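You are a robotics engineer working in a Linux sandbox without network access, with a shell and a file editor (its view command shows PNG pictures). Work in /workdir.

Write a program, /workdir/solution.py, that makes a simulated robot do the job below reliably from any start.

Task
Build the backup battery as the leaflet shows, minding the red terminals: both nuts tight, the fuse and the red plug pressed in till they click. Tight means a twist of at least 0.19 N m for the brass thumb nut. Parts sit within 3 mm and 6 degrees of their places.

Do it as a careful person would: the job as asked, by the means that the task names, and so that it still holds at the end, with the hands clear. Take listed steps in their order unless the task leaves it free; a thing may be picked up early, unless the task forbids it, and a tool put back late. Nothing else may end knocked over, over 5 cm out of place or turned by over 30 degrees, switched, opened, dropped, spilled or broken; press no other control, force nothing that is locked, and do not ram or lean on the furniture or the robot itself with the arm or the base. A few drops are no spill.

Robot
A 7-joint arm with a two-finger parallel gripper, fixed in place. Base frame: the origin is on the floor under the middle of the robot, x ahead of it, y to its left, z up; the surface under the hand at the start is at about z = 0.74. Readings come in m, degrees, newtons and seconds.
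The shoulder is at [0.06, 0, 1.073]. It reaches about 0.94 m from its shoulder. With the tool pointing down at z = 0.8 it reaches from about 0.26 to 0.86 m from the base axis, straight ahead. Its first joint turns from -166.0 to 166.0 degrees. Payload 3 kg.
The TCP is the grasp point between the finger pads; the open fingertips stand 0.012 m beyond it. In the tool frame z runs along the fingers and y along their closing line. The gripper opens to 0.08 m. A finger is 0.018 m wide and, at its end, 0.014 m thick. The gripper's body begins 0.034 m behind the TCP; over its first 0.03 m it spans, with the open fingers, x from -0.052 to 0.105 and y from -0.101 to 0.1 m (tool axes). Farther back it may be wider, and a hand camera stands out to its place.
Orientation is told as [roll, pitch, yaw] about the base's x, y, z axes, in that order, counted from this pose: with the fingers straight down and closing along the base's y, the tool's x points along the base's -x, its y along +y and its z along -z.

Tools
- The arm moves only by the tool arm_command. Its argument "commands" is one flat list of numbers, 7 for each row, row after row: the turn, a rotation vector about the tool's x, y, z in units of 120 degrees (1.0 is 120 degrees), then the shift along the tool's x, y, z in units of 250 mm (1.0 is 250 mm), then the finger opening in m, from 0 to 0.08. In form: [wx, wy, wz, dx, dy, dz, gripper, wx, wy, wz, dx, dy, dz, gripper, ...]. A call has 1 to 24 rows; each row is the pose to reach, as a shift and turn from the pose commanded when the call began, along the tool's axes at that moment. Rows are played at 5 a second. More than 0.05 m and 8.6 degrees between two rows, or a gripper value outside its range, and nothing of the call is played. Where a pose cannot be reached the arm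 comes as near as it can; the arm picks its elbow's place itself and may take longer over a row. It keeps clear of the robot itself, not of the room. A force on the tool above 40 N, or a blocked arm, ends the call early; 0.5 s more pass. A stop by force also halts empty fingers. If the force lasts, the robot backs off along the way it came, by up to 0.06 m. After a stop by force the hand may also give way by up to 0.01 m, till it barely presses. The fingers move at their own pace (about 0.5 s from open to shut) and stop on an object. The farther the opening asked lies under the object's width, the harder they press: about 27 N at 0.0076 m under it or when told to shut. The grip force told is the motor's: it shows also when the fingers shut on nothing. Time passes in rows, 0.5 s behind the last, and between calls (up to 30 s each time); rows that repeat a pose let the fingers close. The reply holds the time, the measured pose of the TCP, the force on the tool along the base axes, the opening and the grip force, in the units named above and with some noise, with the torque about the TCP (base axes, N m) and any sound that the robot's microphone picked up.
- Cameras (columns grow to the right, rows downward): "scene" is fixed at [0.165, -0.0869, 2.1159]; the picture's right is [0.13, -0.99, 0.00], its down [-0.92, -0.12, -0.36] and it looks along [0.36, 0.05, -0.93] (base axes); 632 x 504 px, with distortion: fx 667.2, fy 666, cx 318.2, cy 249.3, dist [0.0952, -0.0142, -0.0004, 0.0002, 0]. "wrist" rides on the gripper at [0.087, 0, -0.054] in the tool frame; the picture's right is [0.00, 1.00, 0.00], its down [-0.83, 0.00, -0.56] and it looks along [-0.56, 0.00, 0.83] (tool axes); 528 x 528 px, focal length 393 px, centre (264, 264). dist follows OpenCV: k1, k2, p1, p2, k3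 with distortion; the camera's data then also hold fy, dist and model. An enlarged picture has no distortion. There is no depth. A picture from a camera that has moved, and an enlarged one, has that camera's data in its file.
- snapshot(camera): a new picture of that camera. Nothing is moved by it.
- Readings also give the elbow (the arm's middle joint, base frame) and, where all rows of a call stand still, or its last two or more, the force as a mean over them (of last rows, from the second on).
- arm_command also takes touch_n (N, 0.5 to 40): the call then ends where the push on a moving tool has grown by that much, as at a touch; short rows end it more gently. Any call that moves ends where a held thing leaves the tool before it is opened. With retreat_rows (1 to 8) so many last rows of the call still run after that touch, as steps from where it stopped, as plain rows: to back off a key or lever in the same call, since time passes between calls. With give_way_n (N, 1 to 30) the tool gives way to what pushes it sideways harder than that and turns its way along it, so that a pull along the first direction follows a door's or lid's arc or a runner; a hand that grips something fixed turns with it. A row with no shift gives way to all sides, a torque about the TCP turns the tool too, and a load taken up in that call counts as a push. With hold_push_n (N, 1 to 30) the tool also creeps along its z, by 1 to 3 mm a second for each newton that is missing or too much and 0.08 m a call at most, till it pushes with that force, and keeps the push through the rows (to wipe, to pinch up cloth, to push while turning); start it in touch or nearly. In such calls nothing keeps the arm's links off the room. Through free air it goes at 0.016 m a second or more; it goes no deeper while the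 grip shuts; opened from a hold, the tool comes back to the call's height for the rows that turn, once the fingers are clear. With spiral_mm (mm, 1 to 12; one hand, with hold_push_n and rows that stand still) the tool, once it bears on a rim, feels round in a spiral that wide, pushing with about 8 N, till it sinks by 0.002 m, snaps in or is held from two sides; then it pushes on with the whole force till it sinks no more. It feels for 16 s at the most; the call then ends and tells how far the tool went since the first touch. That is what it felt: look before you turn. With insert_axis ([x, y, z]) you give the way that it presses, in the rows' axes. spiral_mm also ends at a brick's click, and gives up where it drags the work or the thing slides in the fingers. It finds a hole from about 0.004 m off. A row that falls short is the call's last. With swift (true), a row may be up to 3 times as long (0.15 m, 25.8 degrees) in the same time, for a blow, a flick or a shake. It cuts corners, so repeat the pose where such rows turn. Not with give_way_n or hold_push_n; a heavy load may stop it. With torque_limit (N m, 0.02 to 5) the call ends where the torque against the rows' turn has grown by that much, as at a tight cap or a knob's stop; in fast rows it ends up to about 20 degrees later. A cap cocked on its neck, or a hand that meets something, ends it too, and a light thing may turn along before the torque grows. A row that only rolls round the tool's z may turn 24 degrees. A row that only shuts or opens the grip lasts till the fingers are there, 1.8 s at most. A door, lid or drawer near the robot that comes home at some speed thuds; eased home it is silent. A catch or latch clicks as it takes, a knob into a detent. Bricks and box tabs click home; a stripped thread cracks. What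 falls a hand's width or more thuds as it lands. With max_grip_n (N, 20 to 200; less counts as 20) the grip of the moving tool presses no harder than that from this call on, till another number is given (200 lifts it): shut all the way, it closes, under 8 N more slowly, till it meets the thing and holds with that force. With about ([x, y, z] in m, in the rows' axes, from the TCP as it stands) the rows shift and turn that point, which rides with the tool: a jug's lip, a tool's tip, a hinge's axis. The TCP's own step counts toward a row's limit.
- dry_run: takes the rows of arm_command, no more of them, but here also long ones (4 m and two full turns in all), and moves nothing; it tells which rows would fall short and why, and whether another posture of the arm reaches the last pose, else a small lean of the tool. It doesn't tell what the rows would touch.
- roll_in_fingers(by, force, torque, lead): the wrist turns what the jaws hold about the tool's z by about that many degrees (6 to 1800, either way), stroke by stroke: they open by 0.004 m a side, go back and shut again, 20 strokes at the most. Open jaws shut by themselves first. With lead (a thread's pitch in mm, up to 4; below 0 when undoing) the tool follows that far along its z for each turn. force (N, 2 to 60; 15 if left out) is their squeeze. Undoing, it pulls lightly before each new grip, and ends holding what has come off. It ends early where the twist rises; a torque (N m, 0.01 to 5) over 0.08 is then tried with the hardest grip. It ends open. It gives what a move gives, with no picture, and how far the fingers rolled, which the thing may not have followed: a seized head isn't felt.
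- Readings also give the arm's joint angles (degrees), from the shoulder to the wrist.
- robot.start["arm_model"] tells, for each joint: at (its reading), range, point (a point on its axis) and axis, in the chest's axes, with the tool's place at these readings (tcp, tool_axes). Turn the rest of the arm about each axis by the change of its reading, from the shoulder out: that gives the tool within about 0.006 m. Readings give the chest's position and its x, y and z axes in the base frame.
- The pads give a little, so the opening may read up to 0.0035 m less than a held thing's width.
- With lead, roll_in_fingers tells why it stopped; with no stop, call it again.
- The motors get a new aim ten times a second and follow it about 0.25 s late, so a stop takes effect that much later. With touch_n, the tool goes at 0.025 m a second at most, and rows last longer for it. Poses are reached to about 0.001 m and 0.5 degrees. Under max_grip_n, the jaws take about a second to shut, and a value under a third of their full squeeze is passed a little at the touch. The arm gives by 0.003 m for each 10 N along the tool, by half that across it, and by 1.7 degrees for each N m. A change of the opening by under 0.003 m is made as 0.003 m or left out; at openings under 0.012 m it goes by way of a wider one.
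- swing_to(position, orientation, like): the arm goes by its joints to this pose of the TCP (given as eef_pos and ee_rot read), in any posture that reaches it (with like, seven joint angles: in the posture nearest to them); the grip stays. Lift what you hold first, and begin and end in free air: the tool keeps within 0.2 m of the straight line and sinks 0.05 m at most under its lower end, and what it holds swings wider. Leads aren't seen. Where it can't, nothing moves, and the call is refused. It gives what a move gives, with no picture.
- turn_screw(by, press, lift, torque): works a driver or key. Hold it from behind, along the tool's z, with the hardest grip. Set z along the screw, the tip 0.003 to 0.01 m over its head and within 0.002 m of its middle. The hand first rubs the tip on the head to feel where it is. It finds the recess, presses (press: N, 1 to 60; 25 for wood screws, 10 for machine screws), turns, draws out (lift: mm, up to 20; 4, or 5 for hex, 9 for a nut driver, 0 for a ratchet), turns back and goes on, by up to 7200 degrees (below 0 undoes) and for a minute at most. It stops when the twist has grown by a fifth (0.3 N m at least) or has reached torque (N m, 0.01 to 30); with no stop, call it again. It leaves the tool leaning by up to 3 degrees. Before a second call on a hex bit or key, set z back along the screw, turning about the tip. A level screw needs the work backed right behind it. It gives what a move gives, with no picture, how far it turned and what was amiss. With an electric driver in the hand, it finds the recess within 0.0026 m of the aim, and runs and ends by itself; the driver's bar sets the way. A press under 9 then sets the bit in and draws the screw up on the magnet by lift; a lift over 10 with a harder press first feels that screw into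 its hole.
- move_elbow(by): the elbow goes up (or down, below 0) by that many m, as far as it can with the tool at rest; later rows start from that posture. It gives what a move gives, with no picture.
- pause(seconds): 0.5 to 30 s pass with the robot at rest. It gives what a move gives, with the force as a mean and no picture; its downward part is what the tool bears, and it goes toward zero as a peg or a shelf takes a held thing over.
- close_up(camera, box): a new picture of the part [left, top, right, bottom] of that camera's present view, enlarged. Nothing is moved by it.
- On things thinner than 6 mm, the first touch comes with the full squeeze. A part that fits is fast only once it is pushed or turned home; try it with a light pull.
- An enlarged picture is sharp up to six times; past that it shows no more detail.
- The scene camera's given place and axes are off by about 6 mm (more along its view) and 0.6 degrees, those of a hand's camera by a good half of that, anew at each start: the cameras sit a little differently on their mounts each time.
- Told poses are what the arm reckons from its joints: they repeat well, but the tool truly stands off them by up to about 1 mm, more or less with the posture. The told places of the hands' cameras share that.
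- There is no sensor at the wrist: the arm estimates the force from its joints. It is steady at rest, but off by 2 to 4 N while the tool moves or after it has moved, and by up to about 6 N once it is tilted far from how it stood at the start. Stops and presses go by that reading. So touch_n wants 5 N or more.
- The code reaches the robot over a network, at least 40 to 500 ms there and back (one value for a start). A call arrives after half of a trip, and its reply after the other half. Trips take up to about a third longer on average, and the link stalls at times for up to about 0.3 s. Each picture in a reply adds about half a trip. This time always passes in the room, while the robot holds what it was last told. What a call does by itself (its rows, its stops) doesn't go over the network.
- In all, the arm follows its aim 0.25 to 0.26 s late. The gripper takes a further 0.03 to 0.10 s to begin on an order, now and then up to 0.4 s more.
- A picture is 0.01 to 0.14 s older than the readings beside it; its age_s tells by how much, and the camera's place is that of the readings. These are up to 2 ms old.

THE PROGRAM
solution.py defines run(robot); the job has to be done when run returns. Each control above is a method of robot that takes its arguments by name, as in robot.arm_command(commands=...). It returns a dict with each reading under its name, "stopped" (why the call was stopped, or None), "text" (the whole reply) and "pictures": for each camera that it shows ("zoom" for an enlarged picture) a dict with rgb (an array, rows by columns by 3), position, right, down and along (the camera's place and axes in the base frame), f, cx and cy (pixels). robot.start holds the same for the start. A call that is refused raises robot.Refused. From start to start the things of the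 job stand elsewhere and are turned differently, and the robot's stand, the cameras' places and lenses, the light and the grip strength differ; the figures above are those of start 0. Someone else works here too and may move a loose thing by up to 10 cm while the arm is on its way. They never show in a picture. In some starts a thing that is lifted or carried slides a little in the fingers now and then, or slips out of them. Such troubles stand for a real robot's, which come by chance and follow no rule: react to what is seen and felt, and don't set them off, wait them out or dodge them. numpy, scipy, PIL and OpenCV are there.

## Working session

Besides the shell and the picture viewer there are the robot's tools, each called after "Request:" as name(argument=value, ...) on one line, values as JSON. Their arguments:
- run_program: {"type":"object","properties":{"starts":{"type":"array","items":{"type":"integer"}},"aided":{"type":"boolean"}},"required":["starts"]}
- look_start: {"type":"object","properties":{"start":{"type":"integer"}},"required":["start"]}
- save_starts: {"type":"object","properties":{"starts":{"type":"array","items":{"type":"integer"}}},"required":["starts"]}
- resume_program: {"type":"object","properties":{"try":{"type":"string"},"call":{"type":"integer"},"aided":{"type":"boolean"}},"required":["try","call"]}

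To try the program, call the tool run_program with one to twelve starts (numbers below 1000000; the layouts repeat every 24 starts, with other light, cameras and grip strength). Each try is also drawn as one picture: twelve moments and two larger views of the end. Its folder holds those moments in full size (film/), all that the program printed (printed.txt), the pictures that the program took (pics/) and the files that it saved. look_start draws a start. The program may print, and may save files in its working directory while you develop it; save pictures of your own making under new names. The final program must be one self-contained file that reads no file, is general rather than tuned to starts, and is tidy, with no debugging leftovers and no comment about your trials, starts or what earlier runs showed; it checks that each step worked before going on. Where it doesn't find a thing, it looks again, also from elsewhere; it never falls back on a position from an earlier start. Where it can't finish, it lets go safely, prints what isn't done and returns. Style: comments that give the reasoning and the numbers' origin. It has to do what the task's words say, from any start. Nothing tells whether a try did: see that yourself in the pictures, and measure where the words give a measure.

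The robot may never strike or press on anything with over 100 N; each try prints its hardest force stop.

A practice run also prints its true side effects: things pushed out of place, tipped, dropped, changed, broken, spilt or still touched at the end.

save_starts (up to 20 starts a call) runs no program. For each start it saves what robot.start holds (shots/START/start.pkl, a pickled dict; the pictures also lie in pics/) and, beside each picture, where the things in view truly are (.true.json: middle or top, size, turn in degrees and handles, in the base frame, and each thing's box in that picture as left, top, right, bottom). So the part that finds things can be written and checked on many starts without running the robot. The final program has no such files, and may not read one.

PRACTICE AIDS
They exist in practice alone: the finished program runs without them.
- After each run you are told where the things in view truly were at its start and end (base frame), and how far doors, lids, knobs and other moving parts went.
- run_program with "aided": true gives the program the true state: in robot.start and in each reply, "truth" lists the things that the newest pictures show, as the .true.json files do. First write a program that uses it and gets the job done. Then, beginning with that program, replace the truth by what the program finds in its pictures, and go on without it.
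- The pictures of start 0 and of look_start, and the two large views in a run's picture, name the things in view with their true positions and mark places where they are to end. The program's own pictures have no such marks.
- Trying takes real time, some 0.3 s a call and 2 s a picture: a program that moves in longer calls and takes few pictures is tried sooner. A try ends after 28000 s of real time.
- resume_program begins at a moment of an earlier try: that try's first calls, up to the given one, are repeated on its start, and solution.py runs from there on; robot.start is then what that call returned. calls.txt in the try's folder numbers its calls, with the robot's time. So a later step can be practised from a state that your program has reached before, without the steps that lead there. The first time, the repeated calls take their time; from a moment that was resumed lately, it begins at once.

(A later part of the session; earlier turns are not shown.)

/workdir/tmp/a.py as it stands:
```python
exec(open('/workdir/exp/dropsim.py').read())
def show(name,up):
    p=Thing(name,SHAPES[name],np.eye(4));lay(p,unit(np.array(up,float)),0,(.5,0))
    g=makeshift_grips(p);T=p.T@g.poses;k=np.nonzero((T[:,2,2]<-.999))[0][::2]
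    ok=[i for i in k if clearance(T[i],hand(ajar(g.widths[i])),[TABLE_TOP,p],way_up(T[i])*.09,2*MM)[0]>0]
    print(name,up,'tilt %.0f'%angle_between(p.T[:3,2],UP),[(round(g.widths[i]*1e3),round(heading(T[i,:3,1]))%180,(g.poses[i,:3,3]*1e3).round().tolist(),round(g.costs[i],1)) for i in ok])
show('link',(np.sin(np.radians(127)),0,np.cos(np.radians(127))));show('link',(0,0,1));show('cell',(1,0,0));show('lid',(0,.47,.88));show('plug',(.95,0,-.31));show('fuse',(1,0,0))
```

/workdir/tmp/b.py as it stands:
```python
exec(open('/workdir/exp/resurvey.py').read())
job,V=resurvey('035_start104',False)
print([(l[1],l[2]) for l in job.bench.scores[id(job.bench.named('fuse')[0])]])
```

```bash
cd /workdir; sed -n 1,300p src/j_job.py
```

```text
# ---------------------------------------------------------------- the job

class Job:
    TRIES = 30  # grips and setbacks for one part
    # Where a part is aimed at, try after try (mm): the seats leave 0.5 to 1 mm a side, and chamfers as much again.
    AIMS = [(0, 0), (0, 0), (0.9, 0), (-0.9, 0), (0, 1.1), (0, -1.1), (0, 2), (0, -2)]

    def __init__(self, robot):
        self.arm = Arm(robot)
        self.bench = Bench(self.arm)
        self.planner = Planner(self.bench)
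        self.done = 0  # the number of the last seat whose step is finished
        self.stuck = 0  # how many times running there has been no plan
        self.foresight = 6  # how many more times, at the most, the parts that come after the lid are seen to before it
        self.slid = np.zeros(3)  # how far the battery has been slid to make room
        self.goal = self.arm.T  # the tool pose at which a part is to be taken or left next

    # ---- taking and leaving

    def approach(self, part, grip):
        """Hover over the place where the part is to be gripped."""
        self.goal = part.T @ grip.poses[0]
        posture = Station(self.bench, part, part.T, grip).postures[0]
        self.arm.set_jaws(max(grip.widths[0] + 14 * MM, 0.05))
        self.bench.travel(pose(p=way_up(self.goal) * HOVER) @ self.goal, posture)

    def descend(self, part, grip):
        """Go down to the part from the hovering place, with the jaws as wide as there is room for."""
        arm, bench = self.arm, self.bench
        tool, width = part.T @ grip.poses[0], grip.widths[0]
        if np.isinf(Station(bench, part, part.T, grip, room=0.5 * MM).costs[0]) or gap(arm.T, tool)[1] > 20:
            raise Setback(f"the {part.name} lies otherwise than it seemed")
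        way = way_up(tool)
        openings = [ajar(width) + extra * MM * bool(width) for extra in (0, 3, 6, 10)]
        gaps = [clearance(tool, hand(o), bench.things, way * HOVER, 3 * MM)[0] for o in openings]
        arm.set_jaws(max(o for o, g in zip(openings, gaps) if g >= gaps[0] - 0.1 * MM))
        bench.go(pose(p=way * 0.04) @ tool)
        if part not in bench.trusted and not bench.outlined(part, bench.look(part.corners, wide=False)):
            bench.trusted.append(part)
            part.views = []
            bench.go(pose(p=way * HOVER) @ tool)
            raise Setback(f"the {part.name} seems to have been moved")
        part.tried.append(grip.poses[0])
        if not (arm.feel(pose(p=way * 0.006) @ tool) and arm.feel(tool)):
            arm.move(pose(p=way * HOVER) @ tool)
            bench.recover(part)
            bench.review(part.middle)
            raise Setback(f"the fingers met something on the way to the {part.name}")
        return tool

    def seize(self, part, grip):
        arm, width = self.arm, grip.widths[0]
        tool = self.descend(part, grip)
        if part.corners[:, 2].max() < TABLE + 6 * MM:  # for a thin part the fingers bear on the table with some 3 N
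            arm.move(shift(z=-min(finger.lift for finger in fingers(tool, width)) - 1 * MM) @ tool)
        arm.roll([0] * 2, [min(arm.asked, ajar(width - 2 * MM))] * 2)  # with little run-up the pads meet it gently
        arm.set_jaws(0)
        if not max(0.5 * MM, 0.5 * width - 2 * MM) < arm.opening < width + 2 * MM:
            self.unhand(max(width, arm.opening))
            self.bench.recover(part)
            raise Setback(f"the grip on the {part.name} failed")
        return tool

    def unhand(self, width, back=0.0):
        """Open, and go up; but first back along the fingers by so much."""
        arm = self.arm
        arm.set_jaws(ajar(width))
        tool, way = arm.aim @ shift(z=-back), way_up(arm.aim)
        arm.feel(*[tool] * bool(back), pose(p=way * 0.025) @ tool)
        arm.move(pose(p=way * HOVER) @ tool)  # as far as the arm reaches

    def take(self, part, grip):
        arm, bench = self.arm, self.bench
        self.approach(part, grip)
        bench.inspect(part)
        tool = self.seize(part, grip)
        bench.hold(part, inv(grip.poses[0]), min(grip.widths[0], arm.opening + 2 * MM))
        arm.feel(shift(z=0.02) @ tool)
        bench.check_hold()
        bench.go(pose(p=way_up(tool) * HOVER) @ tool)
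        bench.sight_load(bench.look(bench.load().corners, wide=False))

    def shove(self, part, grip, way):
        """Move a part over the table with the shut fingertips, which bear down with some 6 N."""
        arm, bench = self.arm, self.bench
        self.approach(part, grip)
        bench.inspect(part)
        tool = self.descend(part, grip)
        arm.feel(shift(z=-0.01) @ tool, force=8)
        arm.move(shift(z=-1.5 * MM) @ arm.T)
        arm.feel(shift(*way) @ arm.aim, force=20)
        gone = (arm.T - tool)[:3, 3] * (1, 1, 0)
        part.T = shift(*gone) @ part.T
        arm.feel(shift(*gone - 4 * MM * unit(way)) @ tool)
        self.unhand(0)
        arm.set_jaws(0.06)
        bench.recover(part)

    def slide(self, grip, way):
        """Slide the battery over the table. It lags some 6 mm behind the hand, as arm and grip give."""
        arm, bench, frame, lag = self.arm, self.bench, self.bench.built[0], 6 * MM * unit(way)
        self.approach(frame, grip)
        views = bench.look()
        bench.check_around(views[0])
        bench.sight_battery(views)
        bench.trusted.append(frame)
        tool, before = self.seize(frame, grip), frame.middle
        arm.feel(shift(*way + lag) @ tool, force=25)
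        bench.shift_battery(shift(*(arm.T - tool)[:2, 3] - lag[:2]) @ frame.T)
        self.unhand(grip.widths[0], back=0.04)  # out from under the lid's end
        if bench.sight_battery(bench.look()) < 0.35:  # it may have lagged and turned
            bench.recover(frame)
        self.slid += (frame.middle - before) * (1, 1, 0)

    def look_ahead(self):
        """With its lid on, the battery is harder to slide and to reach over. So now is the time to slide it, if it
        stands too far off for the upright hand or bars the way to a later part. Returns a plan to fetch such a part."""
        planner, barred = self.planner, self.planner.barred(self.bench.loose("nut", "fuse", "plug"))

        def enough():
            return all(map(planner.within_grasp, barred)) and all(planner.stance(seat) for seat in SEATS if seat.stop)

        for part in barred:
            self.bench.recover(part)
        slide = not enough() and planner.make_room(enough, (0.035, 0.05))
        if slide:
            self.slide(*slide)
        plan = planner.removal(planner.barred(barred))
        if not (slide or plan):
            self.foresight = 0
            self.slide_back()
        return plan

    def slide_back(self):
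        """Nothing may end over 5 cm out of its place; 4 cm leave some for what the nuts' strokes drag."""
        for rest in (0.015, 0.028) * 3:
            way = rest * unit(self.slid) - self.slid
            grip = np.linalg.norm(self.slid) > 0.04 and self.planner.slide_grip(way)
            try:
                if grip:
                    self.slide(grip, way)
            except Setback as setback:
                print(f"the battery: {setback}")

    def draw(self, aid, goal):
        """Draw a wooden aid toward the goal, a millimetre over the table."""
        arm, bench, plan = self.arm, self.bench, self.planner.drawing(aid, goal)
        if not plan:
            raise Setback("the hand has no room")
        grip, goal = plan
        self.approach(aid, grip)
        settle(aid, bench.look(aid.corners), bench.things, STANDING, (4, 2, 1))
        lifted = shift(z=1 * MM) @ self.seize(aid, grip)
        arm.feel(lifted, shift(z=1 * MM) @ goal @ grip.poses[0])
        aid.T = arm.T @ inv(lifted) @ aid.T
        self.unhand(grip.widths[0])

    def let_go(self):
        self.bench.check_hold()
        part = self.bench.release()
        self.unhand(self.bench.width)
        return part

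    def carry_to(self, station):
        """Bring the load over the station and see that, as it is held by then, the hand has room there."""
        bench = self.bench
        self.goal = station.T @ inv(bench.in_hand)
        bench.travel(shift(z=station.rise) @ self.goal, station.postures[0])
        views = bench.look(np.vstack([bench.load().corners, bench.held.at(station.T).corners]))
        bench.sight_load(views)
        bench.check_around(views[0])
        if not self.planner.recheck(station):
            raise Setback(f"the {bench.held.name} has shifted in the fingers")
        return views

    def put_down(self, station):
        arm, bench = self.arm, self.bench
        self.carry_to(station)
        bench.go(shift(z=0.035) @ station.T @ inv(bench.in_hand))
        if station.in_holder:
            return self.stand_up(station)
        if arm.feel(shift(z=0.004) @ station.T @ inv(bench.in_hand)):
            arm.feel(station.T @ inv(bench.in_hand))
        part = self.let_go()
        if gap(station.T, station.rest.T)[1] > 1:
            bench.recover(part)

    def set_aside(self):
        """Lower the load onto a bare spot till it or the fingers touch, however it may be held."""
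        arm, bench = self.arm, self.bench
        turns = np.array([rz(yaw) @ DOWN for yaw in range(0, 360, 45)])
        tools = self.planner.bare_spots(bench.held)[0] @ pose(turns, 0.15 * UP)
        postures, reached = arm.kin.postures(tools)
        k = (np.abs(postures - arm.q).max(1) + 1000 * ~reached).argmin()
        bench.travel(tools[k], postures[k])
        arm.feel(shift(z=(TIP + 2) * MM - 0.15) @ tools[k])
        return self.let_go()

    def stand_up(self, station):
        """From just over the holder, drop the load into its slot."""
        arm, bench, holder = self.arm, self.bench, self.bench.named("holder")[0]
        local, sunk = inv(holder.T) @ station.T, inv(holder.T) @ station.rest.T

        def tool(up):
            return shift(z=up) @ holder.T @ local @ inv(bench.in_hand)

        for up in (0.014, 0.009):
            views = bench.look(np.vstack([bench.load().corners, holder.corners]))
            bench.sight_load(views)
            if bench.sight_holder(views) < 0.3:
                bench.go(tool(HOVER))
                bench.recover(holder)
                raise Setback("the holder isn't where it was")
            arm.feel(tool(up))
        arm.feel(tool(0))
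        bench.check_hold()
        if (arm.T - tool(0))[2, 3] > 3 * MM:
            bench.go(tool(HOVER))
            raise Setback("it won't go into the holder")
        self.let_go().T = holder.T @ sunk

    # ---- putting a part in

    def insert(self, station):
        """Lower the load into its seat and let go. Returns the part, or None if it won't go in."""
        arm, bench, seat = self.arm, self.bench, station.seat
        stop = max(station.stop, seat.stop)

        def goal(up, x=0.0, y=0.0):
            return nearest_twin(seat.name, seat_pose(seat, bench.built) @ shift(x, y, up), station.T)

        def tool(*place):
            return goal(*place) @ inv(bench.in_hand)

        def lower(*places):
            """Tells whether the tool came within 2.5 mm of the last place's height."""
            arm.feel(*(tool(*place) for place in places))
            bench.check_hold()
            return (arm.T - tool(*places[-1]))[2, 3] < 2.5 * MM

        def sight():
            views = bench.look(np.vstack([bench.load().corners, bench.held.at(goal(seat.gate)).corners]))
            bench.sight_load(views)
            bench.sight_battery(views, seat.on)
            if seat.name == "nut":
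                bench.sight_stud(views, seat)

        if bench.sight_battery(self.carry_to(station), seat.on) < 0.2:
            bench.recover(bench.built[0])
            raise Setback("the battery isn't where it was")
        past = (PILLAR_TOP - FLOOR - 10) * MM
        by_pillar = [(past + 0.06, seat.aside), (past, seat.aside), (past - 0.03, seat.aside / 3)]
        arm.snapped = False
        if lower(*by_pillar * bool(seat.aside), (seat.gate + 0.012,)):
            for x, y in np.array(self.AIMS) * MM:
                sight()
                for _ in range(4):  # the arm lands better after a move than it corrects at rest
                    lower((seat.gate + 0.005, x, y))
                    lower((seat.gate + 0.0015, x, y))
                    if np.linalg.norm((bench.load().T - goal(0, x, y))[:2, 3]) < 0.3 * MM:
                        break
                if (lower((max(seat.gate - 0.005, stop), x, y))
                        and (seat.gate < 0.02 or lower((stop + 0.005,))) and lower((stop,))):
                    if seat.gate < 0.02:  # a small part may have swivelled in the fingers instead of going in
                        bench.sight_load(bench.look(bench.load().corners, wide=False))
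                    if self.sits(bench.load(), seat, stop):
                        if station.stop < stop or seat is SEATS[-1] and arm.T[2, 2] < -0.9:
                            self.push_home(arm.aim, stop + 2 * MM)
                        part = self.let_go()
                        part.T = shift(z=seat.stop - stop) @ part.T
                        return part
                bench.go(shift(z=max(0, (goal(seat.gate + 0.008) - bench.load().T)[2, 3])) @ arm.T)
        bench.go(shift(z=(goal(station.rise + stop) - bench.load().T)[2, 3]) @ arm.T)

    def sits(self, part, seat, stop=0.0):
        """Whether the part is in its seat, or at most stop over it, within the task's 3 mm and 6 degrees. The small
        parts on the lid are seen up to 2.5 mm too high; a nut or a fuse that isn't fast stands 6 mm higher still."""
        local = inv(seat_pose(seat, self.bench.built)) @ part.T
        skew = gap(np.eye(4), nearest_twin(part.name, local, np.eye(4)))[1]
        x, y, z = apply(local, part.shape.centre) - apply(nearest_twin(part.name, np.eye(4), local), part.shape.centre)
        return np.hypot(x, y) < 2.8 * MM and -3 * MM < z < stop + (4.2 if seat.stop else 2.8) * MM and skew < 5

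    def verify(self, part, seat, stop=0.0):
        """See that the part sits, from where the hand is or else from other sides."""
        bench, views, left = self.bench, [], part.T

        def fit(start):
            part.T = start
            return adjust([part], views, bench.things, (2, 1), (2, 2, 2, 1.5, 1.5, 2)), part.T

        for attempt in range(3):
            if attempt:
                bench.vantage(part.middle, 0.22, views)
            views = bench.look(part.corners)
            starts = [left, nearest_twin(part.name, shift(z=stop) @ seat_pose(seat, bench.built), left)]
            part.T = max(map(fit, starts), key=lambda result: result[0])[1]
            bench.sight_battery(views, seat.on)
            edges = adjust([part], views, bench.things, (1, 0.5), (1, 1, 1, 1, 1, 1))
```

```bash
cd /workdir; sed -n 300,560p src/j_job.py; cat exp/tidytest.py exp/tidysim.py
```

```text
            edges = adjust([part], views, bench.things, (1, 0.5), (1, 1, 1, 1, 1, 1))
            bench.paint(views, part)
            orient(part, views)
            if edges > 0.4 and bench.shows(part, views)[0] > 0.1 and self.sits(part, seat, stop):
                part.T = nearest_twin(part.name, part.T, seat_pose(seat, bench.built))
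                return True
        part.T = left
        return False

    def choose(self, seat):
        """A plan for the next grip. Empty if, for want of one, something else was done that may help."""
        bench, planner = self.bench, self.planner
        while seat.name == "lid" and self.foresight:
            self.foresight -= 1
            plan = self.look_ahead()
            if plan:
                return plan
        parts, into_frame = bench.loose(seat.name), inv(bench.built[0].T)
        # One that has fallen onto the battery would be in the way of the others.
        astray = [part for part in parts if (np.abs(apply(into_frame, part.middle)[:2]) < (0.09, 0.045)).all()]
        plan = astray and planner.plan(astray, seat) or planner.plan(parts, seat)
        self.stuck = 0 if plan else self.stuck + 1
        if self.stuck % 5 == 1 or not parts:  # something may have been seen wrongly
            bench.reconsider(parts)
            return ()
        return plan or planner.clearing(parts, seat) or self.rearrange(parts, seat)

    def rearrange(self, parts, seat):
        """Push a part to where it can be gripped; where that can't be done or hasn't helped, slide the battery."""
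        planner = self.planner
        push = planner.seat_open(parts[0], seat) and planner.shoving(parts)
        slide = (self.stuck > 3 or not push) and planner.make_room(
            lambda: planner.workable(parts, seat) and planner.plan(parts, seat))
        if slide:
            self.slide(*slide)
        elif push:
            self.shove(*push)
        else:
            raise Setback("the hand has no room")

    def place(self, seat):
        """Get a part into the seat, by way of the table where no one grip does for both ends of the way."""
        bench, planner = self.bench, self.planner
        station, regrip, bumps = None, False, [self.arm.bumps]
        for _ in range(self.TRIES):
            try:
                if self.arm.bumps > bumps[-1]:  # something isn't as it was thought to be
                    bumps.append(self.arm.bumps)
                    if len(bumps) > 4:
                        break
                    bench.review(self.arm.T[:3, 3] * (1, 1, 0) + (TABLE + 0.04) * UP)
                if not bench.held:
                    for part in bench.loose(seat.name):  # one that has turned out to be in stays in
                        if self.sits(part, seat, seat.stop) and self.verify(part, seat, seat.stop):
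                            return part
                    plan = self.choose(seat)
                    if not plan:
                        continue
                    part, grip, station = plan
                    self.take(part, grip)
                    regrip = grip.costs[0] >= Grips.MAKESHIFT
                if bench.load_edges < 0.3:  # there is no telling how it is held
                    station, regrip = None, True
                station = station and planner.recheck(station) or planner.replan(seat, regrip)
                if not station:
                    bench.recover(self.set_aside())
                    continue
                if not station.seat:
                    self.put_down(station)
                    continue
                part = self.insert(station)
                regrip = True
                if not part:
                    raise Setback("it won't go in")
                if not self.verify(part, station.seat, seat.stop):
                    bench.recover(part)
                    raise Setback("it doesn't sit right")
                if station.seat is seat:
                    return part
            except Setback as setback:
                print(f"{seat.label}: {setback}")
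                bench.mishaps.append(self.goal)
                station = None
        raise Setback(f"{seat.label} isn't in its place")

    # ---- making a part fast

    def hover_over(self, seat, opening):
        """Go over the seat with the tool upright. Returns the tool's axes where it closes along the frame's y."""
        planner = self.planner
        slide = not planner.stance(seat) and planner.make_room(lambda: planner.stance(seat))
        if slide:
            self.slide(*slide)
        if not planner.stance(seat):
            raise Setback("the hand can't stand upright over it")
        R, tool, posture = planner.stance(seat)
        self.arm.set_jaws(opening)
        self.bench.travel(tool, posture)
        return R

    def screw(self, nut, seat):
        """Run the nut down and tighten it. The strokes keep within 35 degrees of the frame's y, where the
        fingers clear the sockets, and their tips stay 8 mm over the nut's foot, above the terminals' caps."""
        arm, bench = self.arm, self.bench
        free, high, low = 30 * MM, (8 + TIP) * MM, (3 + TIP) * MM

        def tool(angle, height):
            return pose(rz(angle) @ R, nut.T[:3, 3] + height * UP)

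        def sight():
            """Follow the nut, and the battery that the strokes drag along. Returns the way left to go."""
            views, before = bench.look(nut.corners, wide=False), nut.T
            if adjust([nut], views, bench.things, (3, 1.5, 0.8, 0.5), (0.5, 0.5, 0.01, 1.5, 1.5, 3)) < 0.35:
                nut.T = before
                raise Setback("the nut can't be made out")
            after, nut.T = nut.T, before
            bench.shift_battery(shift(*(after - before)[:2, 3]) @ bench.built[0].T)
            nut.T = after
            return (nut.T - seat_pose(seat, bench.built))[2, 3]

        R = self.hover_over(seat, free)
        bench.sight_battery(bench.look(nut.corners))
        left, stalls = sight(), 0
        if not (arm.feel(tool(35, high + 0.012)) and arm.feel(tool(35, high))):
            raise Setback("the fingers met something on the way to the nut")
        while left > 0.6 * MM:  # the height is seen to a millimetre or two; the twist tells the rest
            for _ in range(min(6, int(left / MM / LEAD * 360 / 70) + 1)):
                # Rows of 23 degrees, and a rest at each end because the arm lags behind the jaws.
                bench.go(tool(35, high))
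                if stalls:  # the thread hasn't caught: bear on it with some 5 N
                    arm.set_jaws(0)
                    arm.move(tool(35, high - 1.5 * MM))
                if not arm.roll([0, 0, 23, 46, 70, 70, 70, 70, 46, 23, 0], [0] * 7 + [free] * 4):
                    raise Setback(f"a stroke was stopped: {arm.state['stopped']}")
                nut.T = shift(z=-LEAD * MM * 70 / 360) @ nut.T
            before, left = left, sight()
            stalls = stalls + 1 if before - left < 0.35 * MM else 0
            if stalls and left < 3 * MM:
                break
            if stalls > 2:
                raise Setback("the nut doesn't run down")
        # The pads hold best with the whole knurl between them; that low, they have to keep to the side
        # away from the cap. The twist is felt to about 0.1 N m only, so it has to pass 0.22 N m in six of
        # eight strokes, and each of them goes on till the pads slip: at 0.25 N m for a 25 N grip, more for a harder.
        start, tight = 30 * (seat.T[0, 3] < 0), []
        while sum(tight[-8:]) < 6:
            if len(tight) == 40:
                raise Setback("the nut doesn't get tight")
            bench.go(tool(start, high))
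            if len(tight) % 4 == 0:
                sight()
            arm.feel(tool(start, low))
            arm.set_jaws(0)
            tight.append(not arm.roll(range(5, 31, 5), torque_limit=0.22))
            if tight[-1]:
                arm.roll(np.linspace(0, gap(arm.T, tool(start - 30, low))[1], 5)[1:])
            arm.set_jaws(free)
        arm.feel(shift(z=0.025) @ arm.aim)

    def push_home(self, tool, travel):
        """Push down from the tool pose, 1.5 mm (5 N) more at a time, till the catch is heard. Catches take
        25 N at the most, so one that has borne 31 N in silence was home already. Returns the way gone."""
        arm, unloaded = self.arm, self.arm.state["wrist_force"][2]
        for depth in np.arange(0, 20, 1.5) * MM:
            moved = arm.play(arm.aim, [shift(z=-depth) @ tool])
            gone = (tool - arm.T)[2, 3]
            if not moved or arm.snapped or gone > travel or arm.state["wrist_force"][2] - unloaded > 31:
                break
        arm.play(arm.aim, [shift(z=1 * MM - gone) @ tool])
        return gone

    def press(self, part, seat):
        """Press the part home with the shut fingertips."""
        arm = self.arm
        R = self.hover_over(seat, 0)
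        tool = pose(R, part.T[:3, 3] + (part.shape.corners[:, 2].max() + TIP * MM) * UP)
        arm.feel(shift(z=0.012) @ tool)
        arm.feel(shift(z=0.003) @ tool)
        part.T = shift(z=-self.push_home(tool, 0.012)) @ part.T
        self.bench.go(shift(z=0.05) @ tool)
        arm.set_jaws(0.05)

    def fasten(self, part, seat):
        for _ in range(4):
            try:
                if part.name == "nut":
                    self.screw(part, seat)
                elif not self.arm.snapped:
                    self.press(part, seat)
                if self.verify(part, seat):
                    return
                self.arm.snapped = False
            except Setback as setback:
                print(f"{seat.label}: {setback}")
                self.arm.set_jaws(0.032)
                self.arm.move(shift(z=0.04) @ self.arm.T)
        raise Setback(f"{seat.label} isn't fast")

    # ---- from first to last

    def build(self):
        self.bench.survey()
        homes = {aid.name: aid.T for aid in self.bench.loose(*AIDS)}
        for seat in SEATS[self.done + 1:]:
            part = self.place(seat)
            self.bench.built.append(part)
            if seat.stop:
                self.fasten(part, seat)
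            self.done += 1
            self.slide_back()
        if self.bench.slips or self.arm.bumps:
            self.tidy_up(homes)

    def astray(self, aid, home):
        """Look at the aid. Returns the pose it has to go back to, if it is near the task's 5 cm or 30 degrees off."""
        self.bench.recover(aid)
        home = min(home, home @ pose(rz(180)), key=lambda T: gap(T, aid.T)[1])  # its ends look alike
        return home if np.greater(gap(home, aid.T), (0.04, 24)).any() else None

    def tidy_up(self, homes):
        """A falling part may have knocked the wooden aids aside. One that is drawn back may nudge
        another, so they are all looked at till none is astray."""
        for tries_left in range(4, -1, -1):
            amiss = []
            for aid in self.bench.loose(*homes):
                try:
                    home = self.astray(aid, homes[aid.name])
                    if home is not None:
                        amiss.append(aid.name)
                        if tries_left:
                            self.draw(aid, home)
                except Setback as setback:
                    print(f"the {aid.name}: {setback}")
            if not amiss:
                return
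        raise Setback(f"the {' and the '.join(amiss)} couldn't be put back")

    def withdraw(self):
        """Put down what is still held, if need be right where it is, and take the hand away."""
        arm, bench = self.arm, self.bench
        try:
            if bench.held:
                self.set_aside()
        except Setback:
            if bench.held:
                arm.feel(shift(z=-bench.load().lift) @ arm.T)
                self.let_go()
        arm.move(*bench.loft(arm.T, arm.q, 0.28)[:2])


def run(robot):
    job = Job(robot)
    for stage in (job.build, job.withdraw):
        try:
            stage()
        except (Setback, LookupError, ValueError) as trouble:  # the last two: a fit or a plan with nothing to go on
            print(f"Given up: {trouble}.")
    missing = [seat.label for seat in SEATS[job.done + 1:]]
    print(f"Not done: {', '.join(missing)}." if missing else "The battery is built.")
_build=Job.build;_tidy=Job.tidy_up
def tidy(job,homes):
    b=job.bench;rng=np.random.default_rng(int(START));job.tested=True
    for aid in b.loose(*homes):
        try:
            b.recover(aid);log('AID',aid.name,gap(aid.T,homes[aid.name]))
            for k in range(60):
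                a=rng.uniform(0,360);goal=shift(*rng.uniform(.05,.1)*rz(a)[:,0])@aid.T@pose(rz(rng.uniform(-50,50)))
                way=[between(aid.T,goal,s) for s in (.3,.6,1)]
                if clearance(way,[aid.at(np.eye(4))],b.obstacles(aid)[1:]).min()>4*MM and b.margin[b.place_of(goal[:3,3])]>.12 and job.planner.drawing(aid,goal):
                    log('DISPLACE',aid.name,gap(aid.T,goal));job.draw(aid,goal);break
        except Setback as e: log('displace failed',e)
    for aid in b.loose(*homes): aid.T=homes[aid.name] if rng.random()<.6 else aid.T
    log('TIDY');_tidy(job,homes)
    for aid in b.loose(*homes): log('FINAL',aid.name,aid.middle,gap(aid.T,homes[aid.name]))
def build(job):
    job.bench.slips=1;_build(job)
Job.build,Job.tidy_up=build,tidy
@after(Job,'draw')
def _(s,aid,goal):
    log('DRAW',aid.name,gap(aid.T,goal));yield
    log('  drawn',gap(aid.T,goal))
exec(open('/workdir/exp/plansim.py').read())
for S in '12 14 21 24 27 28 33'.split():
    job=sim_job(S);b=job.bench;fr=b.built[0];b.built+=[Thing(s.name,SHAPES[s.name],fr.T@s.T) for s in SEATS[1:]]
    b.things=b.built+b.named('leaflet')+b.loose(*AIDS);o=S;t=time.time()
    for a in b.loose(*AIDS):
        home=a.T;o+=' '+a.name+':'
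        for ang in (0,90,180,270):
            a.T=shift(*.07*rz(ang)[:,0])@home
            if clearance(a.T,[a.at(np.eye(4))],b.obstacles(a)[1:])[0]<0: o+='x ';continue
            g=job.planner.drawing_grip(a,home);o+='%.0f '%angle_between(g.poses[0][:3,2],-UP) if g else '--[%s] '%''.join(str(int(np.isfinite(Station(b,a,between(a.T,home,s),sliding_grips(a.name)).costs.min()))) for s in (0,.33,.67,1))
        a.T=home
    print(o,'%.0fs'%(time.time()-t))
            
```

```bash
cd /workdir; cp -r src src_v15; ls runs | tail -20; ls runs/048_start206; cat runs/048_start206/printed.txt; wc -l runs/048_start206/calls.txt; tail -15 runs/048_start206/calls.txt | cut -c1-200; cat exp/devrun.py; cat exp/pm.py
```

```text
046_start28
046_start56
047_start24
047_start56
047_start63
047_start64
047_start65
047_start66
048_start200
048_start206
048_start211
048_start212
048_start214
048_start215
049_start67
049_start68
049_start70
049_start71
049_start72
049_start86
calls.txt
film
film.png
pics
printed.txt
solution.py
the right front link: the link seems to have been moved
the right front link: the link isn't where it was
the right front link: the link slipped out of the fingers
the right front link: the link slipped out of the fingers
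the lid: the lid slipped out of the fingers
the lid: a plug lies 0.124 m from where it was
the lid: a nut lies 0.026 m from where it was
the lid: a holder lies 0.082 m from where it was
The battery is built.
1128 runs/048_start206/calls.txt
1114 1648.5 s arm_command
1115 1649.4 s arm_command
1116 1650.2 s arm_command
1117 1651.1 s arm_command
1118 1652.2 s arm_command
1119 1653.0 s arm_command
1120 1653.9 s arm_command
1121 1655.7 s arm_command
1122 1657.4 s arm_command
1123 1658.7 s arm_command
1124 1658.8 s snapshot
1125 1659.0 s close_up
1126 1659.8 s snapshot
1127 1660.1 s close_up
1128 1661.8 s arm_command
import os,pickle,time,sys,traceback,copy
exec(open('/workdir/exp/dev.py').read())
np.set_printoptions(precision=2,suppress=True,linewidth=170)
START=os.getcwd().split('start')[-1]
LOG=open('log.txt','w');T0=time.time();J=[None];NV=[0]
def log(*a): print(f'[{J[0].arm.robot.n if J[0] else 0:4d} {J[0].arm.state["t"] if J[0] else 0:6.1f}]',*a,file=LOG,flush=True)
_print=print
def print(*a,**k):
    if not k: log('PRINT',*a)
    _print(*a,**k)
class Counting:
    def __init__(s,r,start=None,n=0): s.r=r;s.start=start or r.start;s.n=n;s.Refused=r.Refused;s.truth=s.start.get('truth')
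    def __getattr__(s,k):
        def f(**a):
            try: r=getattr(s.r,k)(**a)
            except s.Refused as e: log('   REFUSED',k,str(e)[:200],a if k=='swing_to' else '',J[0].arm.q,J[0].arm.T[:3,3]);raise
            s.n+=1
            if r.get('truth'): s.truth=r['truth']
            extra=[l for l in r['text'].split('\n') if l.split(':')[0] not in KNOWN] if k not in('snapshot','close_up') else []
            if r.get('stopped') or extra: log('   !',k,str(r.get('stopped'))[:110],'F',r.get('wrist_force'),'g',r.get('opening'),r.get('heard'),[e for e in extra if not e.startswith('stopped')])
            return r
        return f
KNOWN={'t','eef_pos','ee_rot','wrist_force','mean force','torque','opening','grip_force','joint angles','elbow','chest position','chest axes',"joints allow a turn about the tool's z of",'truth','stops so far'}
def six(D): return f'{D[:3,3]*1e3}mm {np.degrees(rotvec_of(D[:3,:3]))}deg'
def after(cls,name):
    def deco(f):
        old=getattr(cls,name)
        def new(self,*a,**k):
            pre=f(self,*a,**k)
            if pre is not None: next(pre)
            r=old(self,*a,**k)
            if pre is not None:
                try: pre.send(r)
                except StopIteration: pass
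            return r
        setattr(cls,name,new)
    return deco
def save(views,things,others,tag):
    NV[0]+=1;n=f'v{J[0].arm.robot.n:04d}_{tag}'
    cv2.imwrite(n+'.jpg',np.hstack([draw(v,things,others) for v in views[:2]])[...,::-1])
def pic(v): return dict(rgb=v.rgb,position=v.told[:3,3],right=v.told[:3,0],down=v.told[:3,1],along=v.told[:3,2],f=v.f,cx=v.middle[0],cy=v.middle[1])
def checkpoint(job,tag):
    b=job.bench
    pickle.dump(dict(n=job.arm.robot.n,start=job.arm.robot.start,mount=b.optics.mount,white=b.optics.white,margin=b.margin,
      things=[(t.name,t.T,t.shape.size,[(pic(v),[c.T for c in v.cover[:2]]) for v in t.views[:3]] if t not in b.built else []) for t in b.things],built=[b.things.index(t) for t in b.built if t in b.things],asked=job.arm.asked,aim=job.arm.aim),open(f'cp_{tag}.pkl','wb'))
    log('checkpoint',tag,'real',round(time.time()-T0))
def restore(robot,path):
    c=pickle.load(open(path,'rb'));job=Job(Counting(robot,c['start'],c['n']));b=job.bench;J[0]=job
    b.optics.mount,b.optics.white,b.margin=c['mount'],c['white'],c['margin']
    for name,T,size,views in c['things']:
        b.things.append(Thing(name,SHAPES.get(name) or Shape([block("table",0,29,size[0]/MM,60,0,305)]),T))
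        b.things[-1].views=[View(p,b.optics,[Thing('finger',FINGER,T) for T in cov]) for p,cov in views]
    b.built=[b.things[k] for k in c['built']];job.arm.asked=c['asked']
    if robot.start is not c['start']: job.arm.call('pause',c['aim'],seconds=.5)
    return job
"""pm.py RUN t0 t1 n [wrist|zoom]: montage of a run's own pictures between two robot times"""
import sys,glob,os,cv2,numpy as np
run,t0,t1,n=sys.argv[1],float(sys.argv[2]),float(sys.argv[3]),int(sys.argv[4]);kind=sys.argv[5] if len(sys.argv)>5 else ''
calls=[l.split() for l in open(f'/workdir/runs/{run}/calls.txt')]
shots=[float(c[1]) for c in calls if c and c[-1] in('snapshot','close_up')]
fs=[f for f in sorted(glob.glob(f'/workdir/runs/{run}/pics/*.png'),key=lambda f:int(os.path.basename(f).split('_')[0])) if 'scene' not in f]
P=[(t,f) for t,f in zip(shots[::-1],fs[::-1]) if t0<=t<=t1 and kind in os.path.basename(f)][::-1];P=[P[int(k)] for k in np.linspace(0,len(P)-1,min(n,len(P)))]
ims=[]
for t,f in P:
    im=cv2.resize(cv2.imread(f),(300,300),interpolation=cv2.INTER_AREA);cv2.putText(im,'%.0f %s'%(t,os.path.basename(f)[:4]),(4,16),0,.5,(0,0,255),2);ims.append(im)
while len(ims)%4: ims.append(np.zeros_like(ims[0]))
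cv2.imwrite('/workdir/tmp/m.png',np.vstack([np.hstack(ims[k:k+4]) for k in range(0,len(ims),4)]))
```

```bash
cd /workdir; ls runs/048_start206/film; ls runs/048_start206/pics | wc -l; ls runs/048_start206/pics | head -5; cat exp/hooks.py | head -120; cat exp/full.py
```

```text
00_0s.png
01_38s.png
02_116s.png
03_166s.png
04_271s.png
05_378s.png
06_584s.png
07_825s.png
08_1019s.png
09_1192s.png
10_1465s.png
11_1662s.png
534
000_scene.json
000_scene.png
000_wrist.json
000_wrist.png
003_wrist.json
@after(Planner,'plan')
def _(s,parts,seat):
    t=time.time();r=yield
    if not r: log('plan',seat.label,'NONE %.1fs'%(time.time()-t));return
    part,g,st=r
    A=part.T@g.poses[0];B=st.T@g.poses[0]
    log('plan',seat.label,'at',part.middle,'w',g.widths[0]*1e3,'tcp',g.poses[0][:3,3]*1e3,'lean %.0f>%.0f'%(angle_between(A[:3,2],-UP),angle_between(B[:3,2],-UP)),'seat' if st.seat else 'slot' if st.in_holder else f'table {st.T[:3,3]} tilt {angle_between(st.T[:3,2],UP):.0f}>{angle_between(st.rest.T[:3,2],UP):.0f}','cost %.1f'%g.costs[0],'%.1fs'%(time.time()-t))
@after(Planner,'replan')
def _(s,seat,regrip):
    st=yield
    log('replan',regrip,None if not st else 'seat' if st.seat else f'table {st.T[:3,3]}')
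LAST={}
@after(Bench,'locate')
def _(s,*a,**k):
    LAST['locate']=yield
_adjust=adjust
def adjust(*a,**k):
    LAST['adjust']=r=_adjust(*a,**k)
    if a[0][0].name=='nut' and a[4][2]==.01 and a[4][0]==.5: log('   nut %.2f'%r,(inv(J[0].bench.built[0].T)@a[0][0].T)[:3,3]*1e3-(0,0,LID_Z))
    return r
@after(Bench,'sight_holder')
def _(s,views):
    h=s.named('holder')[0];old=h.T;e=yield
    log('  holder %.2f'%e,six(inv(old)@h.T));save(views,[h]+views[0].cover[2:],s.things,'hold')
@after(Bench,'shows')
def _(s,*a):
    LAST['shows']=yield
@after(Bench,'look')
def _(s,*a,**k):
    LAST['views']=yield
@after(Bench,'inspect')
def _(s,part):
    old=part.T;yield
    log('  inspect',np.array(LAST['locate']),six(inv(old)@part.T),'lift %.1f tilt %.0f'%(part.lift*1e3,angle_between(part.T[:3,2],UP)));save(part.views,[part],s.things,'insp')
@after(Bench,'sight_load')
def _(s,views):
    old=s.in_hand;yield
    log('  load %.2f'%s.load_edges,six(inv(old)@s.in_hand),'g',s.arm.opening,s.arm.state['grip_force'])
    if len(views)==1: save(views,[s.load()],s.things,'load')
@after(Bench,'sight_battery')
def _(s,views,closely=()):
    old=s.built[0].T;e=yield
    log('  battery %.2f'%e,six(inv(old)@s.built[0].T));save(views,s.built+views[0].cover[2:],s.things,'bat')
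@after(Bench,'recover')
def _(s,thing):
    old=thing.middle;log('  recover',thing.name,old,'shows',LAST.get('shows'))
    if 'views' in LAST: save(LAST['views'],[t for t in s.things if t.name!='leaflet'],s.things,'lost')
    yield
    log('  found',thing.middle,np.array(LAST['locate']),'lift %.1f tilt %.0f'%(thing.lift*1e3,angle_between(thing.T[:3,2],UP)))
    if thing.views: save(thing.views,[thing],s.things,'found')
@after(Job,'sits')
def _(s,part,seat,stop=0):
    r=yield
    if np.linalg.norm(part.middle-seat_pose(seat,s.bench.built)[:3,3])<.075 and (not r or part in s.bench.things): log('  sits' if r else '  SITS NOT',six(inv(seat_pose(seat,s.bench.built))@nearest_twin(part.name,part.T,seat_pose(seat,s.bench.built))))
@after(Job,'verify')
def _(s,part,seat,stop=0):
    r=yield
    log('VERIFY',seat.label,r,'%.2f'%LAST['adjust'],'%.2f'%LAST['shows'][0]);save(LAST['views'],[part],s.bench.things,'ver')
@after(Job,'slide')
def _(s,g,way):
    A=s.bench.built[0].T@g.poses[0];log('SLIDE',way*1e3,'tcp',g.poses[0][:3,3]*1e3,'lean %.0f'%angle_between(A[:3,2],-UP));yield
    log('  slid',s.slid*1e3)
@after(Job,'place')
def _(s,seat):
    checkpoint(s,str(s.done));yield
@after(Arm,'roll')
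def _(s,angles,jaws=None,**o):
    r=yield
    if o: log('   tight?',not r,s.state['torque'][2],s.state['wrist_force'])
@after(Bench,'survey')
def _(b):
    yield
    log('mount',six(b.optics.mount),'grip',b.arm.state['grip_force'])
    for t in b.things: log('   ',versus(t,[]))
@after(Job,'shove')
def _(s,part,g,way):
    A=part.T@g.poses[0];old=part.middle;log('SHOVE',part.name,old,way*1e3,'lean %.0f'%angle_between(A[:3,2],-UP));yield
    log('  shoved',(part.middle-old)*1e3)
@after(Bench,'reconsider')
def _(s,d):
    log('RECONSIDER',[t.middle for t in d],[t.middle for t in s.named('leaflet')]);yield
    log('  now',[(t.name,t.middle) for t in s.things if t not in s.built and (t in d or t.name=='leaflet')],len(s.things))
@after(Bench,'review')
def _(s,point):
    log('REVIEW',point);yield
@after(Bench,'sight_stud')
def _(s,views,seat):
    old=s.built[0].T;yield
    log('  stud %.2f'%LAST['adjust'],(inv(old)@s.built[0].T)[:2,3]*1e3)
_run=run
_Job=Job
def Job(robot):
    J[0]=_Job(robot if isinstance(robot,Counting) else Counting(robot));return J[0]
def run(robot):
    try: _run(robot)
    except Exception: log(traceback.format_exc());_print('CRASH',traceback.format_exc()[-300:])
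    log('END real',round(time.time()-T0),'cpu',round(time.process_time()),'rss',__import__('resource').getrusage(0).ru_maxrss//1024)
```

View /workdir/runs/048_start206/film.png

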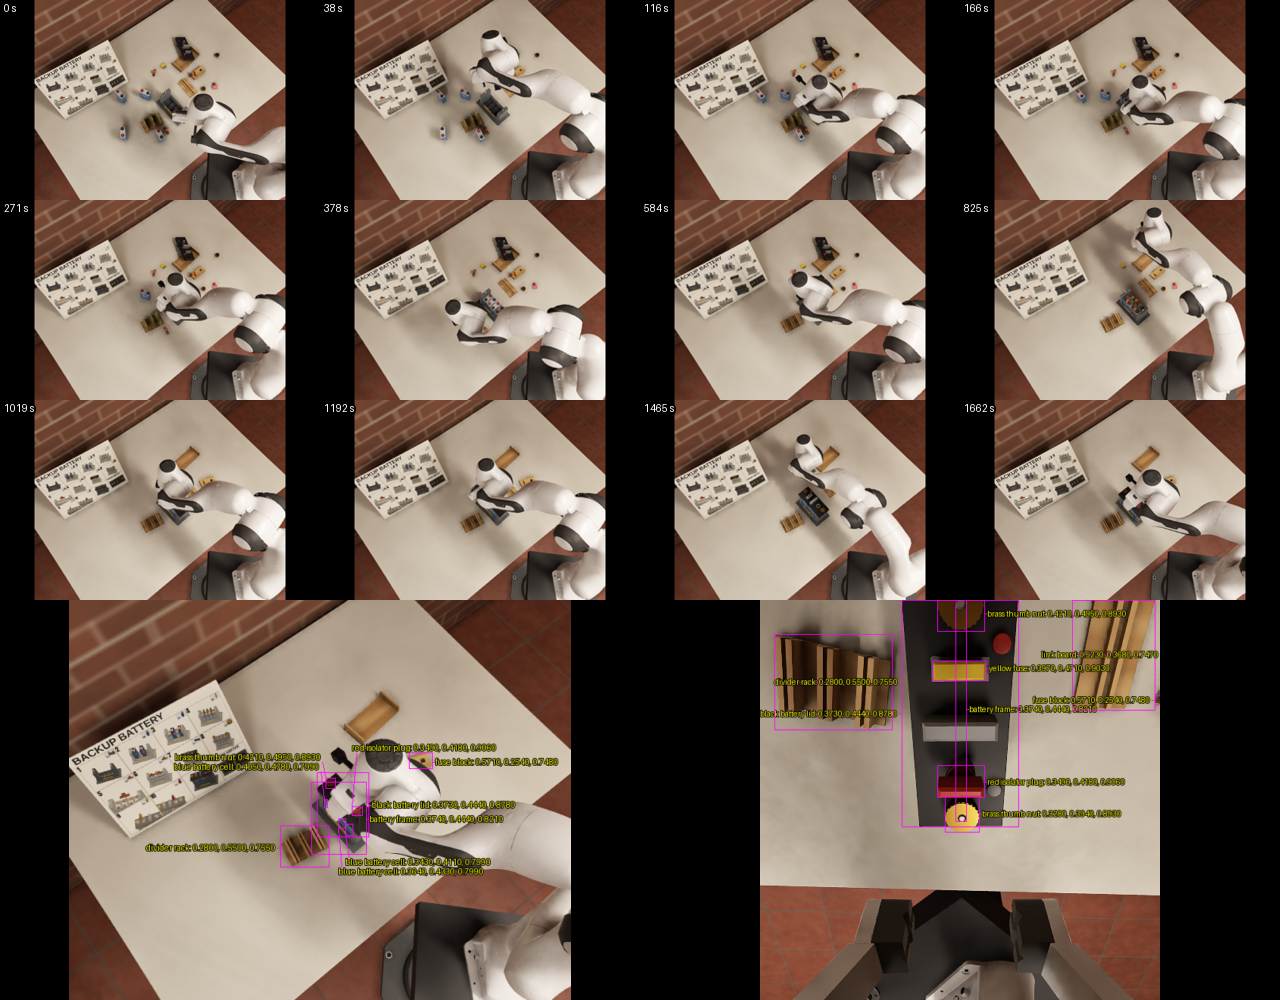

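```bash
cd /workdir; python3 exp/pm.py 048_start206 770 990 16 wrist
```

```text
(no output)
```

View /workdir/tmp/m.png

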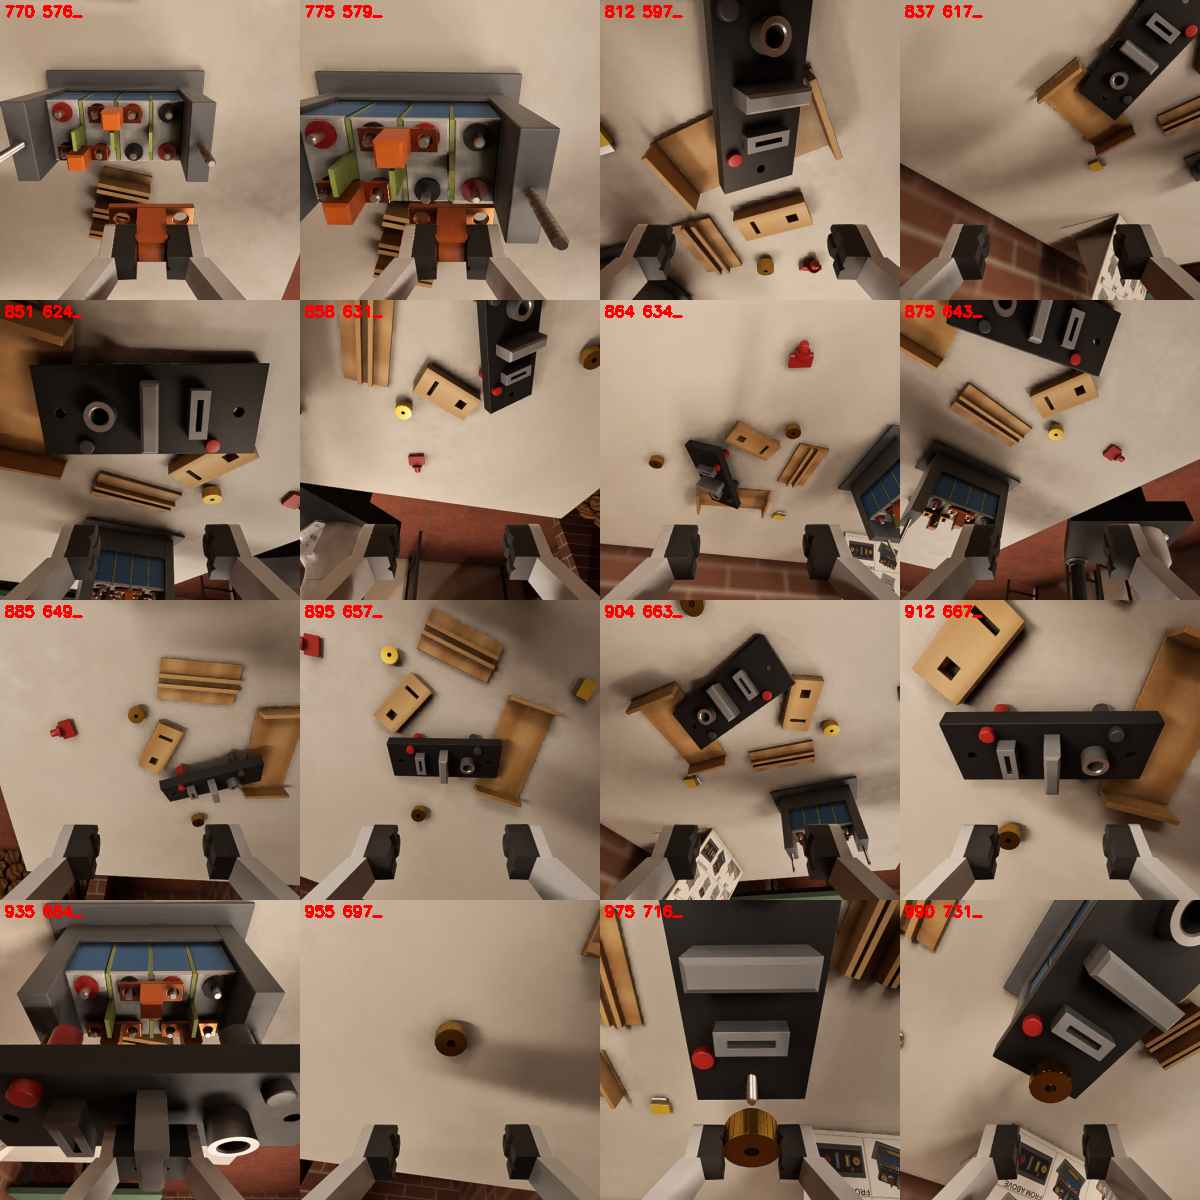

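```bash
cd /workdir; cat exp/ed.py; cat build.py; cat exp/dev.py | head -60
```

```text
def sub(f,a,b,n=1):
    f=f if '/' in f else [g for g in __import__('glob').glob('/workdir/src/'+f+'_*.py')][0]
    s=open(f).read();assert s.count(a)>=1,(f,a);assert n==0 or s.count(a)==1,('many',f,a);open(f,'w').write(s.replace(a,b))
"""build.py            -> solution.py from src/
   build.py a.py b.py  -> the same, with development files appended"""
import glob,sys
s=''.join(open(f).read() for f in sorted(glob.glob('/workdir/src/*.py')))
for f in sys.argv[1:]: s+='\n\n'+open(f).read()
compile(s,'solution.py','exec');open('/workdir/solution.py','w').write(s);print(s.count('\n'),'lines')
TRUE={'battery frame':'frame','blue battery cell':'cell','green cell divider':'divider','orange cell link':'link','black battery lid':'lid','brass thumb nut':'nut','yellow fuse':'fuse','red isolator plug':'plug','link board':'rail','fuse block':'holder','lid rest':'stand'}
def draw(view,things,others=(),scale=1):
    im=cv2.resize(view.rgb,None,fx=scale,fy=scale,interpolation=cv2.INTER_CUBIC)
    for th in things:
        o=Outline(th,view,.001,others,count=1500)
        if len(o.points):
            for u in o.uv*scale: im[int(u[1]):int(u[1])+scale,int(u[0]):int(u[0])+scale]=(0,255,0) if th.name!='divider' else (255,0,255)
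    return im
def versus(th,truth):
    c=[t for t in truth if TRUE.get(t['name'])==th.name]
    tilt=angle_between(th.T[:3,2],UP)
    s=f"{th.name:7s} {th.middle.round(3)} yaw {heading(th.T[:3,0]):5.0f} tilt {tilt:4.0f} lift {th.lift*1e3:4.1f}"
    if c:
        t=min(c,key=lambda t:np.linalg.norm(th.middle-t['centre']))
        s+=f" | err {((th.middle-t['centre'])*1e3).round(1)} yaw {t['yaw']:.0f} tilt {t['tilt']}"
    return s
def draw_belief(view,th,others=(),scale=2,spread=.5):
    im=cv2.resize(view.rgb,None,fx=scale,fy=scale,interpolation=cv2.INTER_CUBIC)
    o=Outline(th,view,3*spread*MM,others)
    if len(o.points):
        w,b=o.match(np.zeros(len(o.points)),spread*MM)
        for u,x in zip(o.uv*scale,b): cv2.circle(im,(int(u[0]),int(u[1])),2,(0,int(255*x),int(255*(1-x))),-1)
    return im
```

Request:
save_starts(starts=[206])

```text
shots/206: start.pkl, pics/000_scene.true.json, pics/000_wrist.true.json
```

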